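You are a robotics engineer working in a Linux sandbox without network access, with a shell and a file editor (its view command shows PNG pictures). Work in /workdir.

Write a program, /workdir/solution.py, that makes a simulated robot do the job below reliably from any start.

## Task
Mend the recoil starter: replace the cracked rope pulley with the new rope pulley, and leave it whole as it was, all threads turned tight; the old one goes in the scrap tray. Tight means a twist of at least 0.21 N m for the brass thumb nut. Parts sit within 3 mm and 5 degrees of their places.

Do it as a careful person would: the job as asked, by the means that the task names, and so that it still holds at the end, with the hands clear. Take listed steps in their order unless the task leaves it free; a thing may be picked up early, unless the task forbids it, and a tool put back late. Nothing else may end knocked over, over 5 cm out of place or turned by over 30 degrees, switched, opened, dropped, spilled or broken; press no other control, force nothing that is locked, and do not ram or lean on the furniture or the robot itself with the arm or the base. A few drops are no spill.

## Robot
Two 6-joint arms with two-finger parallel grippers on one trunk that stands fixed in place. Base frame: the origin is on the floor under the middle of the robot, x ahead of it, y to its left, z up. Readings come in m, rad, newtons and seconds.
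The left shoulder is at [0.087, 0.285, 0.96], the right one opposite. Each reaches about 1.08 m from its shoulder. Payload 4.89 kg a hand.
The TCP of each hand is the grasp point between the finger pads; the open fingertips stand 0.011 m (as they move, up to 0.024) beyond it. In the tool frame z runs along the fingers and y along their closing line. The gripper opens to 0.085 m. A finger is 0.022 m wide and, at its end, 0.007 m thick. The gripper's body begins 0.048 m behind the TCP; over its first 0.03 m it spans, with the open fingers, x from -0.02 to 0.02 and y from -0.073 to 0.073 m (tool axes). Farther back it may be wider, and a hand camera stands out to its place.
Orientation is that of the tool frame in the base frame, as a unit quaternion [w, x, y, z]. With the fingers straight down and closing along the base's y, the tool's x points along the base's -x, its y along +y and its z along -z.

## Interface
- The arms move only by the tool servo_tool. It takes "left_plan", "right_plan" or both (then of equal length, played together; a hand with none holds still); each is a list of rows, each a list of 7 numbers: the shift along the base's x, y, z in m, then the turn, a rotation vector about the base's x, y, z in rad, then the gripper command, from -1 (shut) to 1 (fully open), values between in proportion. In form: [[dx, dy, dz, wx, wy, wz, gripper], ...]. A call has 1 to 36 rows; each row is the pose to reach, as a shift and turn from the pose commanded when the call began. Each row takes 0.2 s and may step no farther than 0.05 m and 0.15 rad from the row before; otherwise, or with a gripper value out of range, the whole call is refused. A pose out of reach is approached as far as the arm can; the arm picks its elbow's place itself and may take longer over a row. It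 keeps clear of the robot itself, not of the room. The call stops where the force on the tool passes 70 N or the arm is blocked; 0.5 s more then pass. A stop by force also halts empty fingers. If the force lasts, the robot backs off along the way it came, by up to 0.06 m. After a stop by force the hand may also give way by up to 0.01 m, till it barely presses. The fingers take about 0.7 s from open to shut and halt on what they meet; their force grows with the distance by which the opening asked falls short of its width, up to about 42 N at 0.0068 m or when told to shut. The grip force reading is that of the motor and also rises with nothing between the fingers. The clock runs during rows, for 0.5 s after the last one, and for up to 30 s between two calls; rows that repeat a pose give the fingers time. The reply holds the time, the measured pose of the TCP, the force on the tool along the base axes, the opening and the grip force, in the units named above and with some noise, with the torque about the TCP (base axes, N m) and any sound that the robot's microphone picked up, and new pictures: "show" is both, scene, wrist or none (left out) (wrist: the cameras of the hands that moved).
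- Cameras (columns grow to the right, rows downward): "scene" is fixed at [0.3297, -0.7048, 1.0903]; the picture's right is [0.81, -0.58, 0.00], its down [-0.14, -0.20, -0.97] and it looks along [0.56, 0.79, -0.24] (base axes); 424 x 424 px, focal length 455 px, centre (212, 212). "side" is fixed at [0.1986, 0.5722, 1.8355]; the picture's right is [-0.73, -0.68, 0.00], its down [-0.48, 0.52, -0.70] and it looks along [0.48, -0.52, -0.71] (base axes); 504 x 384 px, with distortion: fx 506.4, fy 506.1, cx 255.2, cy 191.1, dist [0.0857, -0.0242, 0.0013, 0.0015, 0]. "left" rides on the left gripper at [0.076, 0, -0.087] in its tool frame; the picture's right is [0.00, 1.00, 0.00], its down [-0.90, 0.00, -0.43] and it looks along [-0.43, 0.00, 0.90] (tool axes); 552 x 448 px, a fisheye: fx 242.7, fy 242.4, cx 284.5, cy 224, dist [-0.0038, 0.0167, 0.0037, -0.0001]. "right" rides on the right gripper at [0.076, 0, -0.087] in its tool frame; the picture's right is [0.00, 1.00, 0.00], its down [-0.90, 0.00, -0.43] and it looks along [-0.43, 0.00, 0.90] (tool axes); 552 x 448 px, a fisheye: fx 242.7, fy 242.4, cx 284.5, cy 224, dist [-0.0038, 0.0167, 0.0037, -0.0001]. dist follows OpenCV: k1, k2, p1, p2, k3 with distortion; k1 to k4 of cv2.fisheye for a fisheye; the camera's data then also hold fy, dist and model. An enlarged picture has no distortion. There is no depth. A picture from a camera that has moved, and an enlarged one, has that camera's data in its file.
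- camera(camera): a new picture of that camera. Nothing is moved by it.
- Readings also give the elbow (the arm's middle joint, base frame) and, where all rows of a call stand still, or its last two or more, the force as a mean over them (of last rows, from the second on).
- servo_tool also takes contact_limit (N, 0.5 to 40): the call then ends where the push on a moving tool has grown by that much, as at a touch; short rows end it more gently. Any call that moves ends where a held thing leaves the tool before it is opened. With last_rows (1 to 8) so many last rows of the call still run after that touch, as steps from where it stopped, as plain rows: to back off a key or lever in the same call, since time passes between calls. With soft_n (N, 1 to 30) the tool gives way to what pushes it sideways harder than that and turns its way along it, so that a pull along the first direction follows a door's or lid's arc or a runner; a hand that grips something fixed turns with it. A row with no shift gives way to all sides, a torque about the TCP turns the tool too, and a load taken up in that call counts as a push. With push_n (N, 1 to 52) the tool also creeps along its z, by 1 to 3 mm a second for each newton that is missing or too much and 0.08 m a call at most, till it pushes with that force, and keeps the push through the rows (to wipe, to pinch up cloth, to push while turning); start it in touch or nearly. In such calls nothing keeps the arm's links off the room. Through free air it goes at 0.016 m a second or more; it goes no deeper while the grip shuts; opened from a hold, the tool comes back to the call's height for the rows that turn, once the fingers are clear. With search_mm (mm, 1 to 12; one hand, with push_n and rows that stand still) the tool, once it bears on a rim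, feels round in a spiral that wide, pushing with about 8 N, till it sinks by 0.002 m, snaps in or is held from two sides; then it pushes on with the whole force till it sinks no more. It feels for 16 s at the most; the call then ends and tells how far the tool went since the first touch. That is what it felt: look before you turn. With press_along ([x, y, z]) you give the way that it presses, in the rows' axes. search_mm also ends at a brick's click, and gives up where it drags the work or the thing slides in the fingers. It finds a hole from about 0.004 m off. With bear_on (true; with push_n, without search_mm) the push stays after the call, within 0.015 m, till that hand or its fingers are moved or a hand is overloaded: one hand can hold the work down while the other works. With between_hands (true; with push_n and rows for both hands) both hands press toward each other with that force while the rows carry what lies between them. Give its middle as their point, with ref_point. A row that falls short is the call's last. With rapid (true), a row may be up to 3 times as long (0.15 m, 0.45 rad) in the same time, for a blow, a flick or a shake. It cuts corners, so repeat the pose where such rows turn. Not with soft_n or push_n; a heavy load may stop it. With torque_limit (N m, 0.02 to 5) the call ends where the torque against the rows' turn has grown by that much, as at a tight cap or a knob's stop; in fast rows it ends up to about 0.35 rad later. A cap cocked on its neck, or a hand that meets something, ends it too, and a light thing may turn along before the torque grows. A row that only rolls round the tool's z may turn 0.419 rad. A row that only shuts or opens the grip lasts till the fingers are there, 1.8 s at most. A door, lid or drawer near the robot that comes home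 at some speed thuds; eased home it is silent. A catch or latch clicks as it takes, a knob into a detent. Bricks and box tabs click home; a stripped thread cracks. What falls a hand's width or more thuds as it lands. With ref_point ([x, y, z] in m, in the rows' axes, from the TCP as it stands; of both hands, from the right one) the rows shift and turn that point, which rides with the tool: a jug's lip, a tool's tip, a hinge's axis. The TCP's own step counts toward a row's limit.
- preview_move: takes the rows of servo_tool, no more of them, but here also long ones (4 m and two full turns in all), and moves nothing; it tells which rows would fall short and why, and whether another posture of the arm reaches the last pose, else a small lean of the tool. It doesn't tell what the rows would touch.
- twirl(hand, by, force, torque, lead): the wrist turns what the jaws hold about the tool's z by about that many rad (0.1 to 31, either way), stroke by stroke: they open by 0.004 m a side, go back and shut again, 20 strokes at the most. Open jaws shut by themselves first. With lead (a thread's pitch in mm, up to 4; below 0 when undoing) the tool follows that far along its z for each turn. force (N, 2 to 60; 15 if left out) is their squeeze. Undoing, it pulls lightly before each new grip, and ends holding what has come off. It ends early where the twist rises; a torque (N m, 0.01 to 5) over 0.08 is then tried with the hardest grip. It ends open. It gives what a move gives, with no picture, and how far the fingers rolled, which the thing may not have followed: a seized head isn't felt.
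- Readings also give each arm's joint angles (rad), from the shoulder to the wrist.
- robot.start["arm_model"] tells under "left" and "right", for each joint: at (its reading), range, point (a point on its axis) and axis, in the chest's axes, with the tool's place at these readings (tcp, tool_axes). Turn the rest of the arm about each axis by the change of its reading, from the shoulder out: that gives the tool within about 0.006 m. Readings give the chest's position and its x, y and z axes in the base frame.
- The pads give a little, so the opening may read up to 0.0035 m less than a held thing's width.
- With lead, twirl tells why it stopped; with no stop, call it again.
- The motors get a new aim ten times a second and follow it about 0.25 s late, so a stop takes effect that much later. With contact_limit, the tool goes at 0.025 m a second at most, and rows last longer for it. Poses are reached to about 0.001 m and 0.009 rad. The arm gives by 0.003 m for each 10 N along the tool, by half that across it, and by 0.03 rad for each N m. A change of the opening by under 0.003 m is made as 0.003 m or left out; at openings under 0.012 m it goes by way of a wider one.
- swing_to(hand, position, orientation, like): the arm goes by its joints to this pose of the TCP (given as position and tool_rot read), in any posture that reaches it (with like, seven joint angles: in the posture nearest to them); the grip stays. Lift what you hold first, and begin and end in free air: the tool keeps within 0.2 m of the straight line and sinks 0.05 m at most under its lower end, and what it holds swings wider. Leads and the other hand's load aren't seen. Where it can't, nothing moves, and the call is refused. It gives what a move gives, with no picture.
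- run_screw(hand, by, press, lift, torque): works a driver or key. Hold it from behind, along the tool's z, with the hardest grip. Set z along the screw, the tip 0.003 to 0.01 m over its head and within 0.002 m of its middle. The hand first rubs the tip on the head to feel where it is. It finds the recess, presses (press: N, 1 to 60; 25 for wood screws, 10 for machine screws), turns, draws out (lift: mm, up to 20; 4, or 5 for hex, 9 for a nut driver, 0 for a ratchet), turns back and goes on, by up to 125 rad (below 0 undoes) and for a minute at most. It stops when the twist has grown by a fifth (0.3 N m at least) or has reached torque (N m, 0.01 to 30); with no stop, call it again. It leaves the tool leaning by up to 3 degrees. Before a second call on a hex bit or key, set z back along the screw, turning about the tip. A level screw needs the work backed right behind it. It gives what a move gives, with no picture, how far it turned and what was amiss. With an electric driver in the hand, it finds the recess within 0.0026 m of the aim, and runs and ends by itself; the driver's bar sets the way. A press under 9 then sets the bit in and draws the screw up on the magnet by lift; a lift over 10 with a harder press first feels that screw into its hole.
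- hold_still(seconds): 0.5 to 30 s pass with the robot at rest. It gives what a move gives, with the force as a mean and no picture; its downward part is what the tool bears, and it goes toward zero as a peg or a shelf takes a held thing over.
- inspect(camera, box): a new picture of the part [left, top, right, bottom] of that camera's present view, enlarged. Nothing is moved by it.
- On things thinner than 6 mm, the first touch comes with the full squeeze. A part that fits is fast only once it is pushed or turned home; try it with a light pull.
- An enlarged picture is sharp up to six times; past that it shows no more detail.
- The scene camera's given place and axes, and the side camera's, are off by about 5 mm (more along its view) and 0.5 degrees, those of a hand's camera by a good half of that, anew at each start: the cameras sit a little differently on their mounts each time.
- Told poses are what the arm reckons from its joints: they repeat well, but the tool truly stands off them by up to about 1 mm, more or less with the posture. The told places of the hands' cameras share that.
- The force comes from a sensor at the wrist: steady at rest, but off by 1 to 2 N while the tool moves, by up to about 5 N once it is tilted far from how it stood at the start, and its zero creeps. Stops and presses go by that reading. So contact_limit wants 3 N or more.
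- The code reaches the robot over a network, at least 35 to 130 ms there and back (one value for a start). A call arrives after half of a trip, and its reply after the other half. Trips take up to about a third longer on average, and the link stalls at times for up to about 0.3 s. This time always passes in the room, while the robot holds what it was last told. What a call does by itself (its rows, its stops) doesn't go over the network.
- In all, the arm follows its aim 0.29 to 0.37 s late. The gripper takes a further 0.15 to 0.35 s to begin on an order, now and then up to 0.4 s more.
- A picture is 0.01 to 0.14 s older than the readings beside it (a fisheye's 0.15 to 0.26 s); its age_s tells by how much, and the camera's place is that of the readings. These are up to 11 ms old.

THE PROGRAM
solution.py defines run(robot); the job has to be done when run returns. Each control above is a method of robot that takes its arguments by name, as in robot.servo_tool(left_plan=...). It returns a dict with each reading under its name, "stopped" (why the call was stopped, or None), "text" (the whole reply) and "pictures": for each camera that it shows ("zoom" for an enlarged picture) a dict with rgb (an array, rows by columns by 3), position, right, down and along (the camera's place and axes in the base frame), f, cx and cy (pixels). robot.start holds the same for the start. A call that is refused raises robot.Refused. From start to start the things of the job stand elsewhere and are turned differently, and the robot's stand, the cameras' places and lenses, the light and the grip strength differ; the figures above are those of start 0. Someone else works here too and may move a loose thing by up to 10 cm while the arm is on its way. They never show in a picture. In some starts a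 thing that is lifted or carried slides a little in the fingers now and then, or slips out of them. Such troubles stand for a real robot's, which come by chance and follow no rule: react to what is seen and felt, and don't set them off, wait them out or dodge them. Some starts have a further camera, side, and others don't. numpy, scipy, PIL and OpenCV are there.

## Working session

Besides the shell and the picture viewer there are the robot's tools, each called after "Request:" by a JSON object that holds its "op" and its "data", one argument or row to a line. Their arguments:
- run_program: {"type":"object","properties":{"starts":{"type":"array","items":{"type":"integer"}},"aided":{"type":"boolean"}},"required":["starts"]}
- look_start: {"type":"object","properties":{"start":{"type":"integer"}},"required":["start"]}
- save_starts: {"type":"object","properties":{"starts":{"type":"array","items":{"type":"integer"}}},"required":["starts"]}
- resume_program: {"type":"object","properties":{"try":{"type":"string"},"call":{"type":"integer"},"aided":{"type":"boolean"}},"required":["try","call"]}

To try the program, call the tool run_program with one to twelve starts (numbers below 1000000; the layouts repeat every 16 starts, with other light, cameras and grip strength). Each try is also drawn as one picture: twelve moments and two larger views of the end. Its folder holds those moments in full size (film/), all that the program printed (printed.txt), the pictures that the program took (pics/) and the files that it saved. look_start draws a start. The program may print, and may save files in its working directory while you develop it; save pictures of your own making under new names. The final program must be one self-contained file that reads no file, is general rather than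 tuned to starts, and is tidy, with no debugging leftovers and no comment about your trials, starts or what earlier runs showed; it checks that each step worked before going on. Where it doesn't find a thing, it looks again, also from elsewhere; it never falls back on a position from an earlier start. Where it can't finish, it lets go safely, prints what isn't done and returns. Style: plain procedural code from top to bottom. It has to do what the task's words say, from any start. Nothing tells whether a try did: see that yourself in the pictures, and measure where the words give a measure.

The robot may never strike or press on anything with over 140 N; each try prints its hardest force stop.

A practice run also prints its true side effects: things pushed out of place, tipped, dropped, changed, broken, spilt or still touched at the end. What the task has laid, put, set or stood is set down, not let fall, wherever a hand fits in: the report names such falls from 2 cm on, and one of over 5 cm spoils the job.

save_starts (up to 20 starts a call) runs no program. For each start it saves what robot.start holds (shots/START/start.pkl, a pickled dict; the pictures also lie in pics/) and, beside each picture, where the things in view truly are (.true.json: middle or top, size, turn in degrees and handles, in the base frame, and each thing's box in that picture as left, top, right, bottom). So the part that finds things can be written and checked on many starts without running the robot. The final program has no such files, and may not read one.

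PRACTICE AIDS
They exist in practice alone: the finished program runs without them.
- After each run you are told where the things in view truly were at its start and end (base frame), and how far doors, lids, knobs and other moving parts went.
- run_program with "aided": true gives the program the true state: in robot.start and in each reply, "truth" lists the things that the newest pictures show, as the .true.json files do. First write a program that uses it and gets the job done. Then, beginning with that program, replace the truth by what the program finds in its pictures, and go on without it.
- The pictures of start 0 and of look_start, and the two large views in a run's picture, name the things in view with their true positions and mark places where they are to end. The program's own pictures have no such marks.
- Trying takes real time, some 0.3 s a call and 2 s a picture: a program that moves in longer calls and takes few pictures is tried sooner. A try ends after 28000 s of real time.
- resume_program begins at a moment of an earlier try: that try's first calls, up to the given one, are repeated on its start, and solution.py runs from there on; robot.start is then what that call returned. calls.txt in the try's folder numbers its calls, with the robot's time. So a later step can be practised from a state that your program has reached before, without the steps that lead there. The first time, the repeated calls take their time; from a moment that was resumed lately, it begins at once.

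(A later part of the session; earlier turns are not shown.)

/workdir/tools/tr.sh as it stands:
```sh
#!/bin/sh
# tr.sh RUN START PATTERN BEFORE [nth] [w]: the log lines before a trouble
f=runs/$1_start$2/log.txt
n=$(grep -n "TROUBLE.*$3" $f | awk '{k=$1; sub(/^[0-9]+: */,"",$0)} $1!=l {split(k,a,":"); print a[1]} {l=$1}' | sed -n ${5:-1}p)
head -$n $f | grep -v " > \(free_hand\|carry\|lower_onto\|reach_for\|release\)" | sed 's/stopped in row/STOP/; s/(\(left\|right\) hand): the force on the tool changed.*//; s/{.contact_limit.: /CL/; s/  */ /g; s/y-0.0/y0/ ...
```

```bash
cd /workdir && export OMP_NUM_THREADS=1; tools/tr.sh 037 50 "not where" 10; for s in 43 47 50 51; do tools/tr.sh 037 $s "no longer" 7 | grep locate; done; for s in 40 41 42 43 44 45 46 47 48 49 50 51; do awk '/> tighten/{f=1} f&&/> release/{f=0} f&&/ \. l/{for(i=1;i<=NF;i++) if($i=="Tz") printf "%s ",$(i+1)} END{print ""}' runs/037_start$s/log.txt; done; grep "locate PAWL" runs/037_start44/log.txt | tail -8 | sed 's/  */ /g' | cut -c1-150
```

```text
107 > close_on left thumb nut 
108 . l (903.9 289.7 854.7 y-164.6 t0.0) w27.2 F [-3.3,2.0,-0.2] j-2.88 
109 . l (904.0 289.5 856.2 y165.6 t0.1) w27.2 F [-1.9,1.9,-1.2] j2.88 
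110 . l (904.1 289.3 860.5 y165.5 t0.1) w26.9 F [-0.4,-0.2,-0.7] j2.88 CL4.0} 
110 > park left
111 . l (904.1 289.7 865.0 y165.5 t0.1) w26.9 F [-0.4,-0.5,-1.8] j2.88 CL10} 
112 . l (904.0 289.6 865.2 y0.2 t0.4) w26.9 F [0.1,-0.4,-0.8] j0.00 
113 . l (864.5 451.3 789.3 y-0.2 t0.2) w26.9 F [0.2,-1.4,-0.4] j-0.21 
114 locate NUT -> None s0.00 true (865 451 758 y-105 t1)
114 ! TROUBLE lower_onto the thumb nut is not where it should be

286 locate PAWL -> (830.3 420.2 739.8 y-89.7 t0.0) s0.91 true (831 420 740 y-90 t0)
290 locate PAWL -> None s0.00 true (898 442 740 y-70 t0)
345 locate PLATE -> (930.9 309.6 739.3 y0.2 t0.0) s0.83 true (932 310 740 y-90 t0)
349 locate PLATE -> None s0.00 true (996 318 740 y-81 t0)
285 locate PAWL -> (796.0 464.4 738.8 y-89.5 t0.0) s0.87 true (797 464 740 y-90 t0)
289 locate PAWL -> None s0.00 true (853 520 740 y-90 t0)
286 locate PAWL -> (806.1 420.0 738.8 y-89.6 t0.0) s0.89 true (807 420 740 y-90 t0)
290 locate PAWL -> None s0.00 true (858 361 740 y-82 t0)
0.0 0.01 0.01 0.01 0.1 0.12 0.13 0.19 0.21 0.18 0.2 0.24 0.37 
0.01 0.01 0.01 0.0 0.05 0.06 0.08 0.06 0.1 0.11 0.14 0.12 0.1 -0.05 0.11 0.15 0.16 0.19 0.2 0.26 0.18 0.27 0.36 
0.0 -0.03 -0.03 -0.05 0.09 0.15 0.16 0.2 0.29 0.24 0.25 0.34 
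0.0 -0.02 0.0 -0.01 0.14 0.16 0.18 0.21 0.28 0.18 0.35 
0.01 0.01 0.02 0.0 0.32 0.35 0.38 
0.0 0.03 0.02 -0.01 0.18 0.21 0.16 0.33 0.37 
-0.02 -0.02 -0.02 0.01 0.1 0.14 0.12 0.17 0.2 0.15 0.26 0.31 0.4 
0.0 -0.01 0.0 0.03 0.14 -0.02 0.0 0.11 0.2 0.3 0.37 
0.02 0.01 0.01 0.01 0.1 0.1 0.13 0.14 0.15 0.19 0.22 0.27 0.25 0.25 0.29 0.41 
0.03 0.01 0.04 0.09 0.13 0.21 0.22 0.21 0.28 0.25 0.24 0.26 0.28 0.34 0.6 
-0.01 0.0 -0.01 0.0 0.1 0.13 0.21 0.23 0.21 0.34 
0.01 0.02 0.01 0.01 0.12 0.12 0.14 0.16 0.17 0.27 0.26 0.26 0.33 0.24 0.37 
273 494.3 locate PAWL guess (845.9 154.7 839.5 y-151.7 t0.4) -> (845.5 155.2 839.5 y-151.9 t0.4) s0.86 true (845 155 840 y-152 t0)
281 508.0 locate PAWL guess (846.2 155.0 796.6 y-151.2 t0.0) -> (846.0 154.6 796.6 y-151.1 t0.0) s0.92 true (846 154 797 y-151 t0)
286 515.4 locate PAWL guess (779.7 362.8 739.6 y-90.2 t0.0) -> (779.4 362.6 739.6 y-90.2 t0.0) s0.90 true (779 362 740 y-90 t0)
290 521.5 locate PAWL guess (779.4 362.6 739.6 y-90.2 t0.0) -> (779.9 362.6 739.6 y-90.0 t0.0) s0.74 true (779 362 740 y-90 t0)
298 534.7 locate PAWL guess (864.9 126.5 839.7 y28.2 t0.3) -> (864.8 126.9 839.7 y27.7 t0.3) s0.83 true (865 126 840 y28 t0)
306 548.1 locate PAWL guess (865.5 127.0 796.6 y28.7 t0.0) -> (865.4 126.7 796.6 y28.9 t0.0) s0.91 true (865 126 797 y29 t0)
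311 553.2 locate PAWL guess (846.0 154.6 796.6 y-151.1 t0.0) -> (846.3 154.5 796.6 y-150.9 t0.0) s0.86 true (846 154 797 y-151 t0)
315 555.8 locate PAWL guess (865.4 126.7 796.6 y28.9 t0.0) -> (865.9 126.6 796.6 y28.8 t0.0) s0.88 true (865 126 797 y29 t0)
```

```bash
cd /workdir && cat mk.sh && wc -l dev/p1.py dev/p2.py && cat dev/p1.py
```

```text
#!/bin/sh
cd /workdir
if [ "$1" = final ]; then cat dev/p1.py dev/p2.py > solution.py; else cat dev/p1.py dev/p2.py dev/wrap.py > solution.py; fi
python3 -m py_compile solution.py && (python3 -m pyflakes solution.py 2>/dev/null; true)
  469 dev/p1.py
  879 dev/p2.py
 1348 total
"""Replace the cracked rope pulley of a recoil starter.

The left hand strips the starter (thumb nut, friction plate, two pawls), lays the cracked
pulley in the scrap tray, fits the new pulley and builds the starter up again. A pulley that
one hand cannot carry all the way changes hands on a bare spot of the bench. Things are found
by fitting their edges in the pictures of the hand cameras. Poses are 4 x 4 matrices in the
base frame; a thing's own frame has its origin in the middle of its foot and z up.
"""
from types import SimpleNamespace

import cv2
import numpy as np
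from numpy.linalg import inv, norm
from scipy.ndimage import map_coordinates
from scipy.optimize import least_squares
from scipy.spatial.transform import Rotation

MM = 0.001
DEG = np.pi / 180


class Trouble(Exception):
    """A step did not go as it should."""


# ---------------------------------------------------------------- poses

def frame(position=(0, 0, 0), turn=(0, 0, 0)):
    pose = np.eye(4)
    pose[:3, :3] = Rotation.from_rotvec(turn).as_matrix()
    pose[:3, 3] = position
    return pose


def upright(position, yaw=0.0):
    return frame(position, (0, 0, yaw))


def raised(pose, height):
    return frame((0, 0, height)) @ pose


def apply(pose, points):
    return points @ pose[:3, :3].T + pose[:3, 3]


def turn_of(pose):
    return Rotation.from_matrix(pose[:3, :3]).as_rotvec()


def yaw_of(pose):
    return np.arctan2(-pose[0, 1], pose[1, 1])


def tilt_of(pose):
    return np.arccos(np.clip(pose[2, 2], -1, 1))


def levelled(pose):
    return upright(pose[:3, 3], yaw_of(pose))


def apart(a, b):
    """Level distance between two poses."""
    return norm(a[:2, 3] - b[:2, 3])


def wrap(angle, period=2 * np.pi):
    return (angle + period / 2) % period - period / 2


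# ---------------------------------------------------------------- shapes (drawn in mm)
# An edge point holds its place (x, y, z), its tangent (x, y, z) and the level direction (x, y)
# from which alone it shows, as the foot of a wall does; that is zero if it shows from all
# sides. Outlines run anticlockwise.

def level_edges(xy, z, tangent, foot):
    zero = np.zeros(len(xy))
    return np.column_stack([xy * MM, zero + z * MM, tangent, zero, foot * tangent[:, ::-1] * (1, -1)])


def ring(radius, z, centre=(0, 0), foot=0):
    angle = np.linspace(0, 2 * np.pi, int(12 * np.sqrt(radius)), endpoint=False)
    out = np.column_stack([np.cos(angle), np.sin(angle)])
    return level_edges(centre + radius * out, z, out[:, ::-1] * (-1, 1), foot)


def outline(corners, z, spacing, foot=0):
    sides = []
    for start, end in zip(np.array(corners), np.roll(corners, -1, axis=0)):
        length = norm(end - start)
        count = max(1, int(length / spacing))
        shares = (np.arange(count)[:, None] + 1) / (count + 1)
        tangents = np.tile((end - start) / length, (count, 1))
        sides.append(level_edges(start + shares * (end - start), z, tangents, foot))
    return np.vstack(sides)


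def rectangle(x, y):
    return [(x, y), (-x, y), (-x, -y), (x, -y)]


def on_side(rims, flanks, pose):
    """The edges of a thing that lies at this pose with its top toward -y: its rims, and the
    flanks (x, y, bottom, top) that stand out at its ends."""
    rims = np.vstack(rims)
    tangents = rims[:, 3:6] @ pose[:3, :3].T
    underside = np.cross(tangents, pose[:3, 2])[:, 2] < 0
    facing = np.where(rims[:, 6:].any(axis=1), 1, -1) * underside
    points = np.vstack([np.linspace((x, y, bottom), (x, y, top), 12) for x, y, bottom, top in flanks])
    return [np.column_stack([apply(pose, rims[:, :3]), tangents, 0 * facing, facing]),
            np.column_stack([apply(pose, points * MM), np.tile((0, 1, 0, 0, 0), (len(points), 1))])]


def make_shape(edges, face, tint, period=0.0, solids=(), relief=(), grips=(), tips=0, slack=np.inf,
               tipping=(), axle=0, lead=0):
    """face: points of even colour, whose tint lies within the given least and most.
    period: the turn after which it looks the same (0 if round).
    solids: cylinders (radius, bottom, top) on its axis, which hide what lies behind them.
    relief: blocks (height, outer, inner, x, y, half x, half y) to keep clear of. Each covers what
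        lies between inner and outer from a rectangle, and is mirrored in both axes.
    grips: ways to take it (turn of the tool, width, opening on the way, most shift along the pads),
        the usual one first. Each is also kept with the tool turned about.
    tips: the height of the fingertips in a grip.
    slack: how far one picture may misjudge its level.
    tipping: for a thing that lies, the leans of the tool to take it and to set it down.
    axle: for a cylinder that lies along y, the height of its axis.
    lead: added to its score against a plainer shape, whose edges it shows as well."""
    edges = np.vstack(edges)
    radius, height = norm(edges[:, :2], axis=1).max(), edges[:, 2].max()
    relief = [np.pad(block, (0, 7 - len(block))) * MM for block in relief or [(height / MM, radius / MM)]]
    grips = [SimpleNamespace(turn=(turn + about) * DEG, width=width * MM, opening=opening * MM,
                             shift=shift * MM, usual=shift == 0 and width == grips[0][1])
             for shift in sorted(range(-16, 17, 4), key=abs)
             for turn, width, opening, most_shift in grips if abs(shift) <= most_shift for about in (0, 180)]
    return SimpleNamespace(
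        edges=edges, face=face[:, :3], tint=np.array(tint), period=period, radius=radius, height=height,
        solids=np.reshape(solids, (-1, 3)) * MM, relief=relief, grips=grips, tips=tips * MM,
        slack=slack * MM, tipping=[lean * DEG for lean in tipping], axle=axle * MM, lead=lead)


def round_grips(width, opening):
    return [(turn, width, opening, 8) for turn in (0, 90, 45, -45)]


# Tints are hue in degrees and saturation.
WHITE = (-180, 0), (180, 0.22)
GREY = (-180, 0), (180, 0.33)
BEIGE = (26, 0.2), (64, 0.55)
RED = (-14, 0.3), (14, 1)
ORANGE = (13, 0.3), (34, 1)
BRASS = (27, 0.45), (56, 1)

WINDOW = np.array([(30, -5.95), (43.6, -8.65), (43.6, 8.65), (30, 5.95)])
PIN_OFFSET = 19
NEW_PULLEY, OLD_PULLEY = (make_shape(
    [ring(58, 15), outline(WINDOW, 15, 1.5), outline(-WINDOW, 15, 1.5), ring(29, 15, foot=1),
     ring(28.9, 30.5), ring(7.2, 30.7), ring(1.7, 40, (0, PIN_OFFSET)), ring(1.7, 40, (0, -PIN_OFFSET))],
    ring(50, 15), tint, np.pi, solids=[(58, 0, 14), (29, 15, 30)],
    relief=[(15, 58), (31, 29), (40, 2, 0, 0, PIN_OFFSET)], grips=round_grips(57, 80), tips=19, slack=0.6)
    for tint in (WHITE, BEIGE))

PAWL_BORE = -10.5
PAWL_GRIPS = [(90, 32.6, 44, 8), (0, 10, 20, 16)]
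PAWL_RELIEF = [(11, 5.8, 0, 0, 0, 10.5)]
PAWL_OUTLINE = np.array([(9.5, -3.95), (16.3, -0.5), (9.5, 3.95)] + [
    (PAWL_BORE + 5.8 * np.cos(a), 5.8 * np.sin(a)) for a in np.linspace(43, 317, 21) * DEG])
PAWL, PAWL_UPSIDE_DOWN = (make_shape(
    [outline(corners, 10.7, 1), outline(corners, 0.2, 2, foot=1), ring(3.45, 10.7, (PAWL_BORE, 0))],
    outline(rectangle(5, 2), 10.7, 1), ORANGE, 2 * np.pi,
    relief=PAWL_RELIEF, grips=PAWL_GRIPS, tips=2.5, slack=1.1, tipping=tipping)
    for corners, tipping in ((PAWL_OUTLINE, ()), (PAWL_OUTLINE[::-1] * (1, -1), (0, 66))))
PAWL_ON_SIDE = make_shape(
    on_side([outline(PAWL_OUTLINE, 10.8, 1), outline(PAWL_OUTLINE, 0.2, 1, foot=1)],
            [(16.3, 0, 0.5, 10.5), (-16.3, 0, 0.5, 10.5), (-6.3, 3.95, 0.5, 10.5)],
            frame((0, 5.5 * MM, 4.8 * MM), (0, 5.3 * DEG, 0)) @ frame(turn=(np.pi / 2, 0, 0))),
    outline(rectangle(5, 2), 8.8, 1), ORANGE, 2 * np.pi,
    relief=PAWL_RELIEF, grips=PAWL_GRIPS, tips=1, slack=1.1, tipping=(0, 66))

PLATE = make_shape(
    [ring(26.55, 3), ring(11.9, 3, foot=1), ring(11.6, 14), ring(4.9, 14)], ring(20, 3), GREY,
    solids=[(12, 3, 13)], relief=[(3, 27), (14, 11.5)], grips=round_grips(24, 42), tips=4.5, slack=0.9)
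PLATE_UPSIDE_DOWN = make_shape(
    [ring(26.55, 14), ring(26.8, 11, foot=1), ring(4.9, 14)], ring(16, 14), GREY,
    grips=round_grips(53.5, 70), tips=2.5, slack=0.9, tipping=(31, 75))

NUT = make_shape(
    [ring(13.5, 15), ring(13.9, 3, foot=1), ring(4.7, 15)], ring(9, 15), BRASS,
    solids=[(14, 0, 14)], grips=round_grips(27.5, 44), tips=2.5, slack=1.1)
NUT_UPSIDE_DOWN = make_shape(
    [ring(13.5, 12), ring(13.9, 0, foot=1), ring(10.9, 12, foot=1), ring(10.7, 15), ring(4.7, 15)],
    ring(7.5, 15), BRASS, solids=[(11, 12, 14.5)], grips=round_grips(27.5, 44), tips=2.5, slack=1.1,
    tipping=(18, 66), lead=0.15)
NUT_ON_SIDE = make_shape(
    on_side([ring(13.5, 15), ring(13.7, 3, foot=1), ring(10.8, 0, foot=1)],
            [(13.9, 0, 4, 14), (-13.9, 0, 4, 14)], frame((0, 9 * MM, 13.9 * MM), (np.pi / 2, 0, 0))),
    outline(rectangle(6, 3), 26.5, 1), BRASS, 2 * np.pi,
    grips=[(90, 27.5, 44, 8), (0, 15, 28, 12)], tips=8, slack=1.5, tipping=(0, 66), axle=13.9)

HOUSING = make_shape(
    [outline(rectangle(78, 85), 9, 6), ring(68, 36), ring(64.9, 36)], ring(66.5, 36), RED, np.pi,
    solids=[(68, 9, 33)],
    relief=[(9, 0, 0, 0, 0, 78, 85), (36, 68, 65), (63, 7), (86, 4), (18, 11, 0, 54, 60), (30, 6, 0, 69)])
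TRAY = make_shape(
    [outline(rectangle(79.6, 74.3), 26, 6)], outline(rectangle(72, 67), 10, 10), GREY, np.pi,
    relief=[(4, 0, 0, 0, 0, 79, 74), (26, 3, 0, 77, 0, 0, 72), (26, 3, 0, 0, 72, 77)])

# Seats in the housing's frame; the pawls' in the pulley's.
PULLEY_SEAT = frame((0, 0, 20 * MM))
PLATE_SEAT = frame((0, 0, 63 * MM))
NUT_SEAT = frame((0, 0, 77 * MM))
PAWL_SEATS = [upright((0, 0, 0), side) @ upright((0, -PIN_OFFSET * MM, 31 * MM), 28 * DEG)
              @ frame((-PAWL_BORE * MM, 0, 0)) for side in (np.pi, 0)]
STUD_TOP = 86 * MM
DISC_TOP = 15 * MM
BOARD_THICKNESS = 6 * MM
TRAY_FLOOR = 4 * MM

STARTER = make_shape(
    [HOUSING.edges] + [shape.edges + np.pad(seat[:3, 3], (0, 5)) for shape, seat in
                       ((OLD_PULLEY, PULLEY_SEAT), (PLATE, PLATE_SEAT), (NUT, NUT_SEAT))],
    HOUSING.face, RED, np.pi, [(68, 9, 33), (29, 35, 50), (27, 63, 65), (12, 66, 77), (14, 77, 91)], slack=3)


# ---------------------------------------------------------------- seeing

FREE = np.array([5 * MM] * 3 + [5 * DEG] * 3)
FLAT = FREE * [1, 1, 0, 0, 0, 1]
LEAST_SCORE = 0.45
SURE_SCORE = 0.55
NEAR = 0.025           # a thing that is sought farther off than this must also have its colour


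def finger_reach(width):
    """How far the fingertips stand beyond the TCP at this opening."""
    return np.sqrt(0.0575 ** 2 - (width / 2 - 0.0055) ** 2) - 0.033


def project(lens, camera, points):
    local = (points - camera[:3, 3]) @ camera[:3, :3]
    if lens.get("model") == "fisheye":
        radius = np.hypot(local[..., 0], local[..., 1]) + 1e-9
        angle = np.arctan2(radius, local[..., 2])
        scale = angle * np.polyval([*lens["dist"][::-1], 1], angle ** 2) / radius
    else:
        scale = 1 / np.maximum(local[..., 2], 1e-3)
    focal = [lens["f"], lens.get("fy", lens["f"])]
    return local[..., :2] * scale[..., None] * focal + [lens["cx"], lens["cy"]]


def sample(image, pixels):
    grid = (pixels.reshape(len(pixels), -1, 2) - 0.5).astype(np.float32)
    values = cv2.remap(image, grid, None, cv2.INTER_LINEAR, borderMode=cv2.BORDER_REPLICATE)
    return values.reshape(*pixels.shape[:-1], -1)


def colours(view, points):
    return sample(view.image, project(view.lens, view.camera, points))


def tinted(shape, rgb):
    """Which of these colours could be the shape's."""
    tint = cv2.cvtColor(rgb.reshape(len(rgb), -1, 3) + 2, cv2.COLOR_RGB2HSV).reshape(rgb.shape)[..., :2]
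    tint[..., 0] = wrap(tint[..., 0], 360)
    return ((tint >= shape.tint[0]) & (tint <= shape.tint[1])).all(axis=-1)


def edge_field(image):
    """Per pixel a complex number: size 0 to 1 for the edge's strength, angle twice its direction."""
    image = cv2.GaussianBlur(np.log(image + 20), (0, 0), 0.8)
    along = (cv2.Sobel(image, -1, 0, 1) - 1j * cv2.Sobel(image, -1, 1, 0)) / 8
    return (along ** 2).sum(-1) / ((abs(along) ** 2).sum(-1) + 0.0006)


def make_view(hand, picture):
    camera = np.eye(4)
    camera[:3] = np.column_stack([picture[key] for key in ("right", "down", "along", "position")])
    image = cv2.GaussianBlur(np.ascontiguousarray(picture["rgb"], np.float32), (0, 0), 0.9)
    return SimpleNamespace(lens=picture, camera=camera @ hand.correction, image=image,
                           field=edge_field(image), tool=hand.pose, width=hand.width,
                           held=hand.held and (hand.held.shape, hand.pose @ hand.hold))


def behind_solids(shape, pose, points, eye):
    points, eye = apply(inv(pose), points), apply(inv(pose), eye)
    slope = (eye - points)[:, :2] / np.maximum(eye[2] - points[:, 2:], 1e-3)
    nearest = -(points[:, :2] * slope).sum(1) / ((slope ** 2).sum(1) + 1e-9)
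    hidden = np.zeros(len(points), bool)
    for radius, bottom, top in shape.solids:
        rise = np.clip(nearest, np.maximum(bottom - points[:, 2], 0), top - points[:, 2])
        passing = norm(points[:, :2] + rise[:, None] * slope, axis=1)
        hidden |= (points[:, 2] < top) & (passing < radius - 0.5 * MM)
    return hidden


def in_sight(view, points):
    """Which points lie in the picture and not behind the gripper."""
    pixels = project(view.lens, view.camera, points)
    seen = ((pixels > 5) & (pixels < np.array(view.image.shape[1::-1]) - 5)).all(-1)
    local, eye = apply(inv(view.tool), points), apply(inv(view.tool), view.camera[:3, 3])
    for x in (0.011, 0, -0.011):
        share = (x - eye[0]) / np.minimum(local[..., 0] - eye[0], -1e-6)
        y, z = (eye[k] + share * (local[..., k] - eye[k]) for k in (1, 2))
        finger = (abs(y) > view.width / 2) & (abs(y) < view.width / 2 + 0.008 + 0.6 * (0.02 - z))
        seen &= ~((share < 1) & (z < finger_reach(view.width) + MM) & (finger | (z < -0.03)))
    return seen


def unhidden(view, shape, pose, points):
    """Which of the shape's points are in sight, past the shape itself and a held thing."""
    points, eye = apply(pose, points), view.camera[:3, 3]
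    seen = in_sight(view, points) & ~behind_solids(shape, pose, points, eye)
    if view.held and view.held[0] is not shape:
        seen &= ~behind_solids(*view.held, points, eye)
    return seen


def rolled(shape, direction):
    """The roll of a lying cylinder that turns its upper side toward this direction."""
    axle = frame((0, 0, shape.axle))
    return axle @ frame(turn=(0, np.arctan2(direction[0], direction[2]), 0)) @ inv(axle)


def visible_edges(view, shape, pose):
    edges, eye = shape.edges, apply(inv(pose), view.camera[:3, 3])
    if shape.axle:
        roll = rolled(shape, eye - (0, 0, shape.axle))
        edges = np.column_stack([apply(roll, edges[:, :3]), edges[:, 3:6] @ roll[:3, :3].T, edges[:, 6:]])
    facing = (((eye[:2] - edges[:, :2]) * edges[:, 6:]).sum(axis=1) > 0.02) | ~edges[:, 6:].any(axis=1)
    return edges[facing & unhidden(view, shape, pose, edges[:, :3])]


def draw_edges(view, edges, pose):
    """Where these edge points fall in the picture, and their directions there."""
    points = apply(pose, edges[:, :3])
    pixels = project(view.lens, view.camera, points)
    along = project(view.lens, view.camera, points + 1e-4 * edges[:, 3:6] @ pose[:3, :3].T) - pixels
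    return pixels, along / norm(along, axis=1, keepdims=True)


def has_colour(view, shape, pose):
    face = shape.face[unhidden(view, shape, pose, shape.face)]
    return len(face) > 0 and tinted(shape, colours(view, apply(pose, face))).mean() > 0.6


def score(view, shape, pose):
    """How well the picture shows the shape at this pose: about 0 for not at all, 1 at most."""
    edges = visible_edges(view, shape, pose)
    if len(edges) < len(shape.edges) / 5:
        return 0.0
    pixels, along = draw_edges(view, edges, pose)
    field = view.field[pixels[:, 1].astype(int), pixels[:, 0].astype(int)]
    return float((field * (along[:, 0] - 1j * along[:, 1]) ** 2).real.mean())


def match(view, shape, pose, reach):
    """Pair the shape's edge points with the picture's edges up to reach pixels beside them."""
    edges = visible_edges(view, shape, pose)
    if len(edges) == 0:
        return None
    pixels, along = draw_edges(view, edges, pose)
    across = along[:, ::-1] * [-1, 1]
    steps = np.arange(-reach - 1.5, reach + 1.6, 0.5)
    lines = pixels[:, None] + steps[:, None] * across[:, None]
    profile = sum(sample(view.image, lines + k * along[:, None]) for k in (-2, 0, 2)) / 3
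    slope = norm(profile[:, 2:] - profile[:, :-2], axis=2) / (profile.mean((1, 2))[:, None] + 20)
    before, middle, after, steps = slope[:, :-2], slope[:, 1:-1], slope[:, 2:], steps[2:-2]
    peaks = middle * ((middle > before) & (middle >= after))
    best = np.arange(len(edges)), (np.sqrt(peaks) * np.exp(-(steps / reach) ** 2)).argmax(1)
    bend = np.minimum(before[best] - 2 * middle[best] + after[best], -1e-9)
    offset = steps[best[1]] + np.clip(0.25 * (before[best] - after[best]) / bend, -0.5, 0.5)
    weight = (peaks[best] > 0.015) * np.sqrt(peaks[best] / (peaks[best] + 0.1))
    return view, edges[:, :3], pixels + offset[:, None] * across, across, weight


def solve(pairings, pose, leeway, tolerance, camera_leeway=np.zeros(6)):
    """The pose, and the correction of the camera, that bring paired edges together."""
    def unpack(x):
        shift, correction = x[:6] * leeway, x[6:] * camera_leeway
        return pose @ frame(shift[:3], shift[3:]), frame(correction[:3], correction[3:])

    def misfit(x):
        placed, correction = unpack(x)
        terms = [x]
        for view, points, pixels, across, weight in pairings:
            drawn = project(view.lens, view.camera @ correction, apply(placed, points))
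            off = ((drawn - pixels) * across).sum(1) / tolerance
            terms.append(weight * tolerance * np.sign(off) * np.sqrt(np.log1p(off ** 2)))
        return np.concatenate(terms)

    return unpack(least_squares(misfit, np.zeros(12), max_nfev=15).x)


def fit(view, shape, pose, leeway, reaches):
    for reach in reaches:
        pairing = match(view, shape, pose, reach)
        if pairing:
            pose, _ = solve([pairing], pose, leeway, reach / 4)
    return pose


def scan(view, shape, guess, spread, count):
    """The likeliest poses in the plane of the guess, up to spread from it."""
    step = min(shape.radius / 22, 2.5 * MM)
    axis = np.arange(-spread - shape.radius - 2 * step, spread + shape.radius + 2 * step, step)
    x, y = np.meshgrid(axis, axis)

    def plane(z):
        return apply(guess, np.dstack([x, y, np.full_like(x, z)]))

    def cells_at(points, spin=1):
        offsets = np.round((points[:, 0] + 1j * points[:, 1]) * spin / step)
        return (offsets.imag * len(axis) + offsets.real).astype(int)

    cells = np.flatnonzero(np.maximum(abs(x), abs(y)) <= spread)
    if spread > NEAR:
        colour = tinted(shape, colours(view, plane(shape.face[0, 2]))).astype(np.uint8)
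        colour = cv2.dilate(colour, np.ones((3, 3))).ravel()
        cells = cells[sum(colour[cells + offset] for offset in cells_at(shape.face)) > 0.6 * len(shape.face)]
    edges = shape.edges[~shape.edges[:, 6:].any(axis=1)][::2]
    levels = np.round(edges[:, 2] / (2 * step)) * 2 * step
    fields = {z: (edge_field(colours(view, plane(z))) * in_sight(view, plane(z))).astype(np.complex64).ravel()
              for z in np.unique(levels)}
    best, best_yaw = np.full(len(cells), -np.inf), np.zeros(len(cells))
    for yaw in np.arange(0, shape.period + 1e-6, 2 * step / shape.radius):
        spin = np.exp(1j * yaw)
        expected = ((edges[:, 3] + 1j * edges[:, 4]) * spin).conj().astype(np.complex64) ** 2
        total = sum((fields[z].take(cells + offset) * direction).real
                    for z, offset, direction in zip(levels, cells_at(edges, spin), expected))
        best_yaw[total > best] = yaw
        best = np.maximum(best, total)
    poses, places = [], np.column_stack([x.take(cells), y.take(cells)])
    while len(poses) < count and np.isfinite(best).any():
        k = best.argmax()
        poses.append(guess @ upright((*places[k], 0), best_yaw[k]))
        best[norm(places - places[k], axis=1) < 7 * step] = -np.inf
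    return poses


def locate(view, shape, guess, spread):
    """The shape's pose in the picture, or None.

    It keeps the guess's level and tilt unless the picture speaks against them."""
    def rate(pose):
        doubt = 0.0 if has_colour(view, shape, pose) else 0.1 if spread <= NEAR else 1.0
        return score(view, shape, pose) - doubt

    def level_fit(pose, level):
        shift = inv(guess) @ pose
        return fit(view, shape, guess @ upright((*shift[:2, 3], level), yaw_of(shift)), FLAT, (6, 3, 2))

    starts = scan(view, shape, guess, spread, 1 if spread < shape.radius else 4)
    if shape.period > np.pi:
        starts += [pose @ upright((0, 0, 0), np.pi) for pose in starts[:1]]
    starts = [fit(view, shape, pose, FLAT, (10,)) for pose in [guess] + starts]
    free = max((fit(view, shape, pose, FREE, (10, 6, 4, 2)) for pose in starts), key=rate)
    shift = inv(guess) @ free
    poses = [level_fit(pose, 0) for pose in starts + [free]]
    if abs(shift[2, 3]) > shape.slack:
        poses.append(level_fit(free, shift[2, 3]))
    if tilt_of(shift) > max(2 * DEG, shape.slack / shape.radius):
        poses += [free, fit(view, shape, free, 2 * FREE, (10, 10, 6, 6, 4, 2))]
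    pose = max(poses, key=rate)
    if rate(pose) < LEAST_SCORE:
        return None
    if shape.axle:
        pose = pose @ rolled(shape, pose[2, :3])
    turn = yaw_of(inv(guess) @ pose)
    return pose @ upright((0, 0, 0), (wrap(turn, shape.period) if shape.period else 0) - turn)
```

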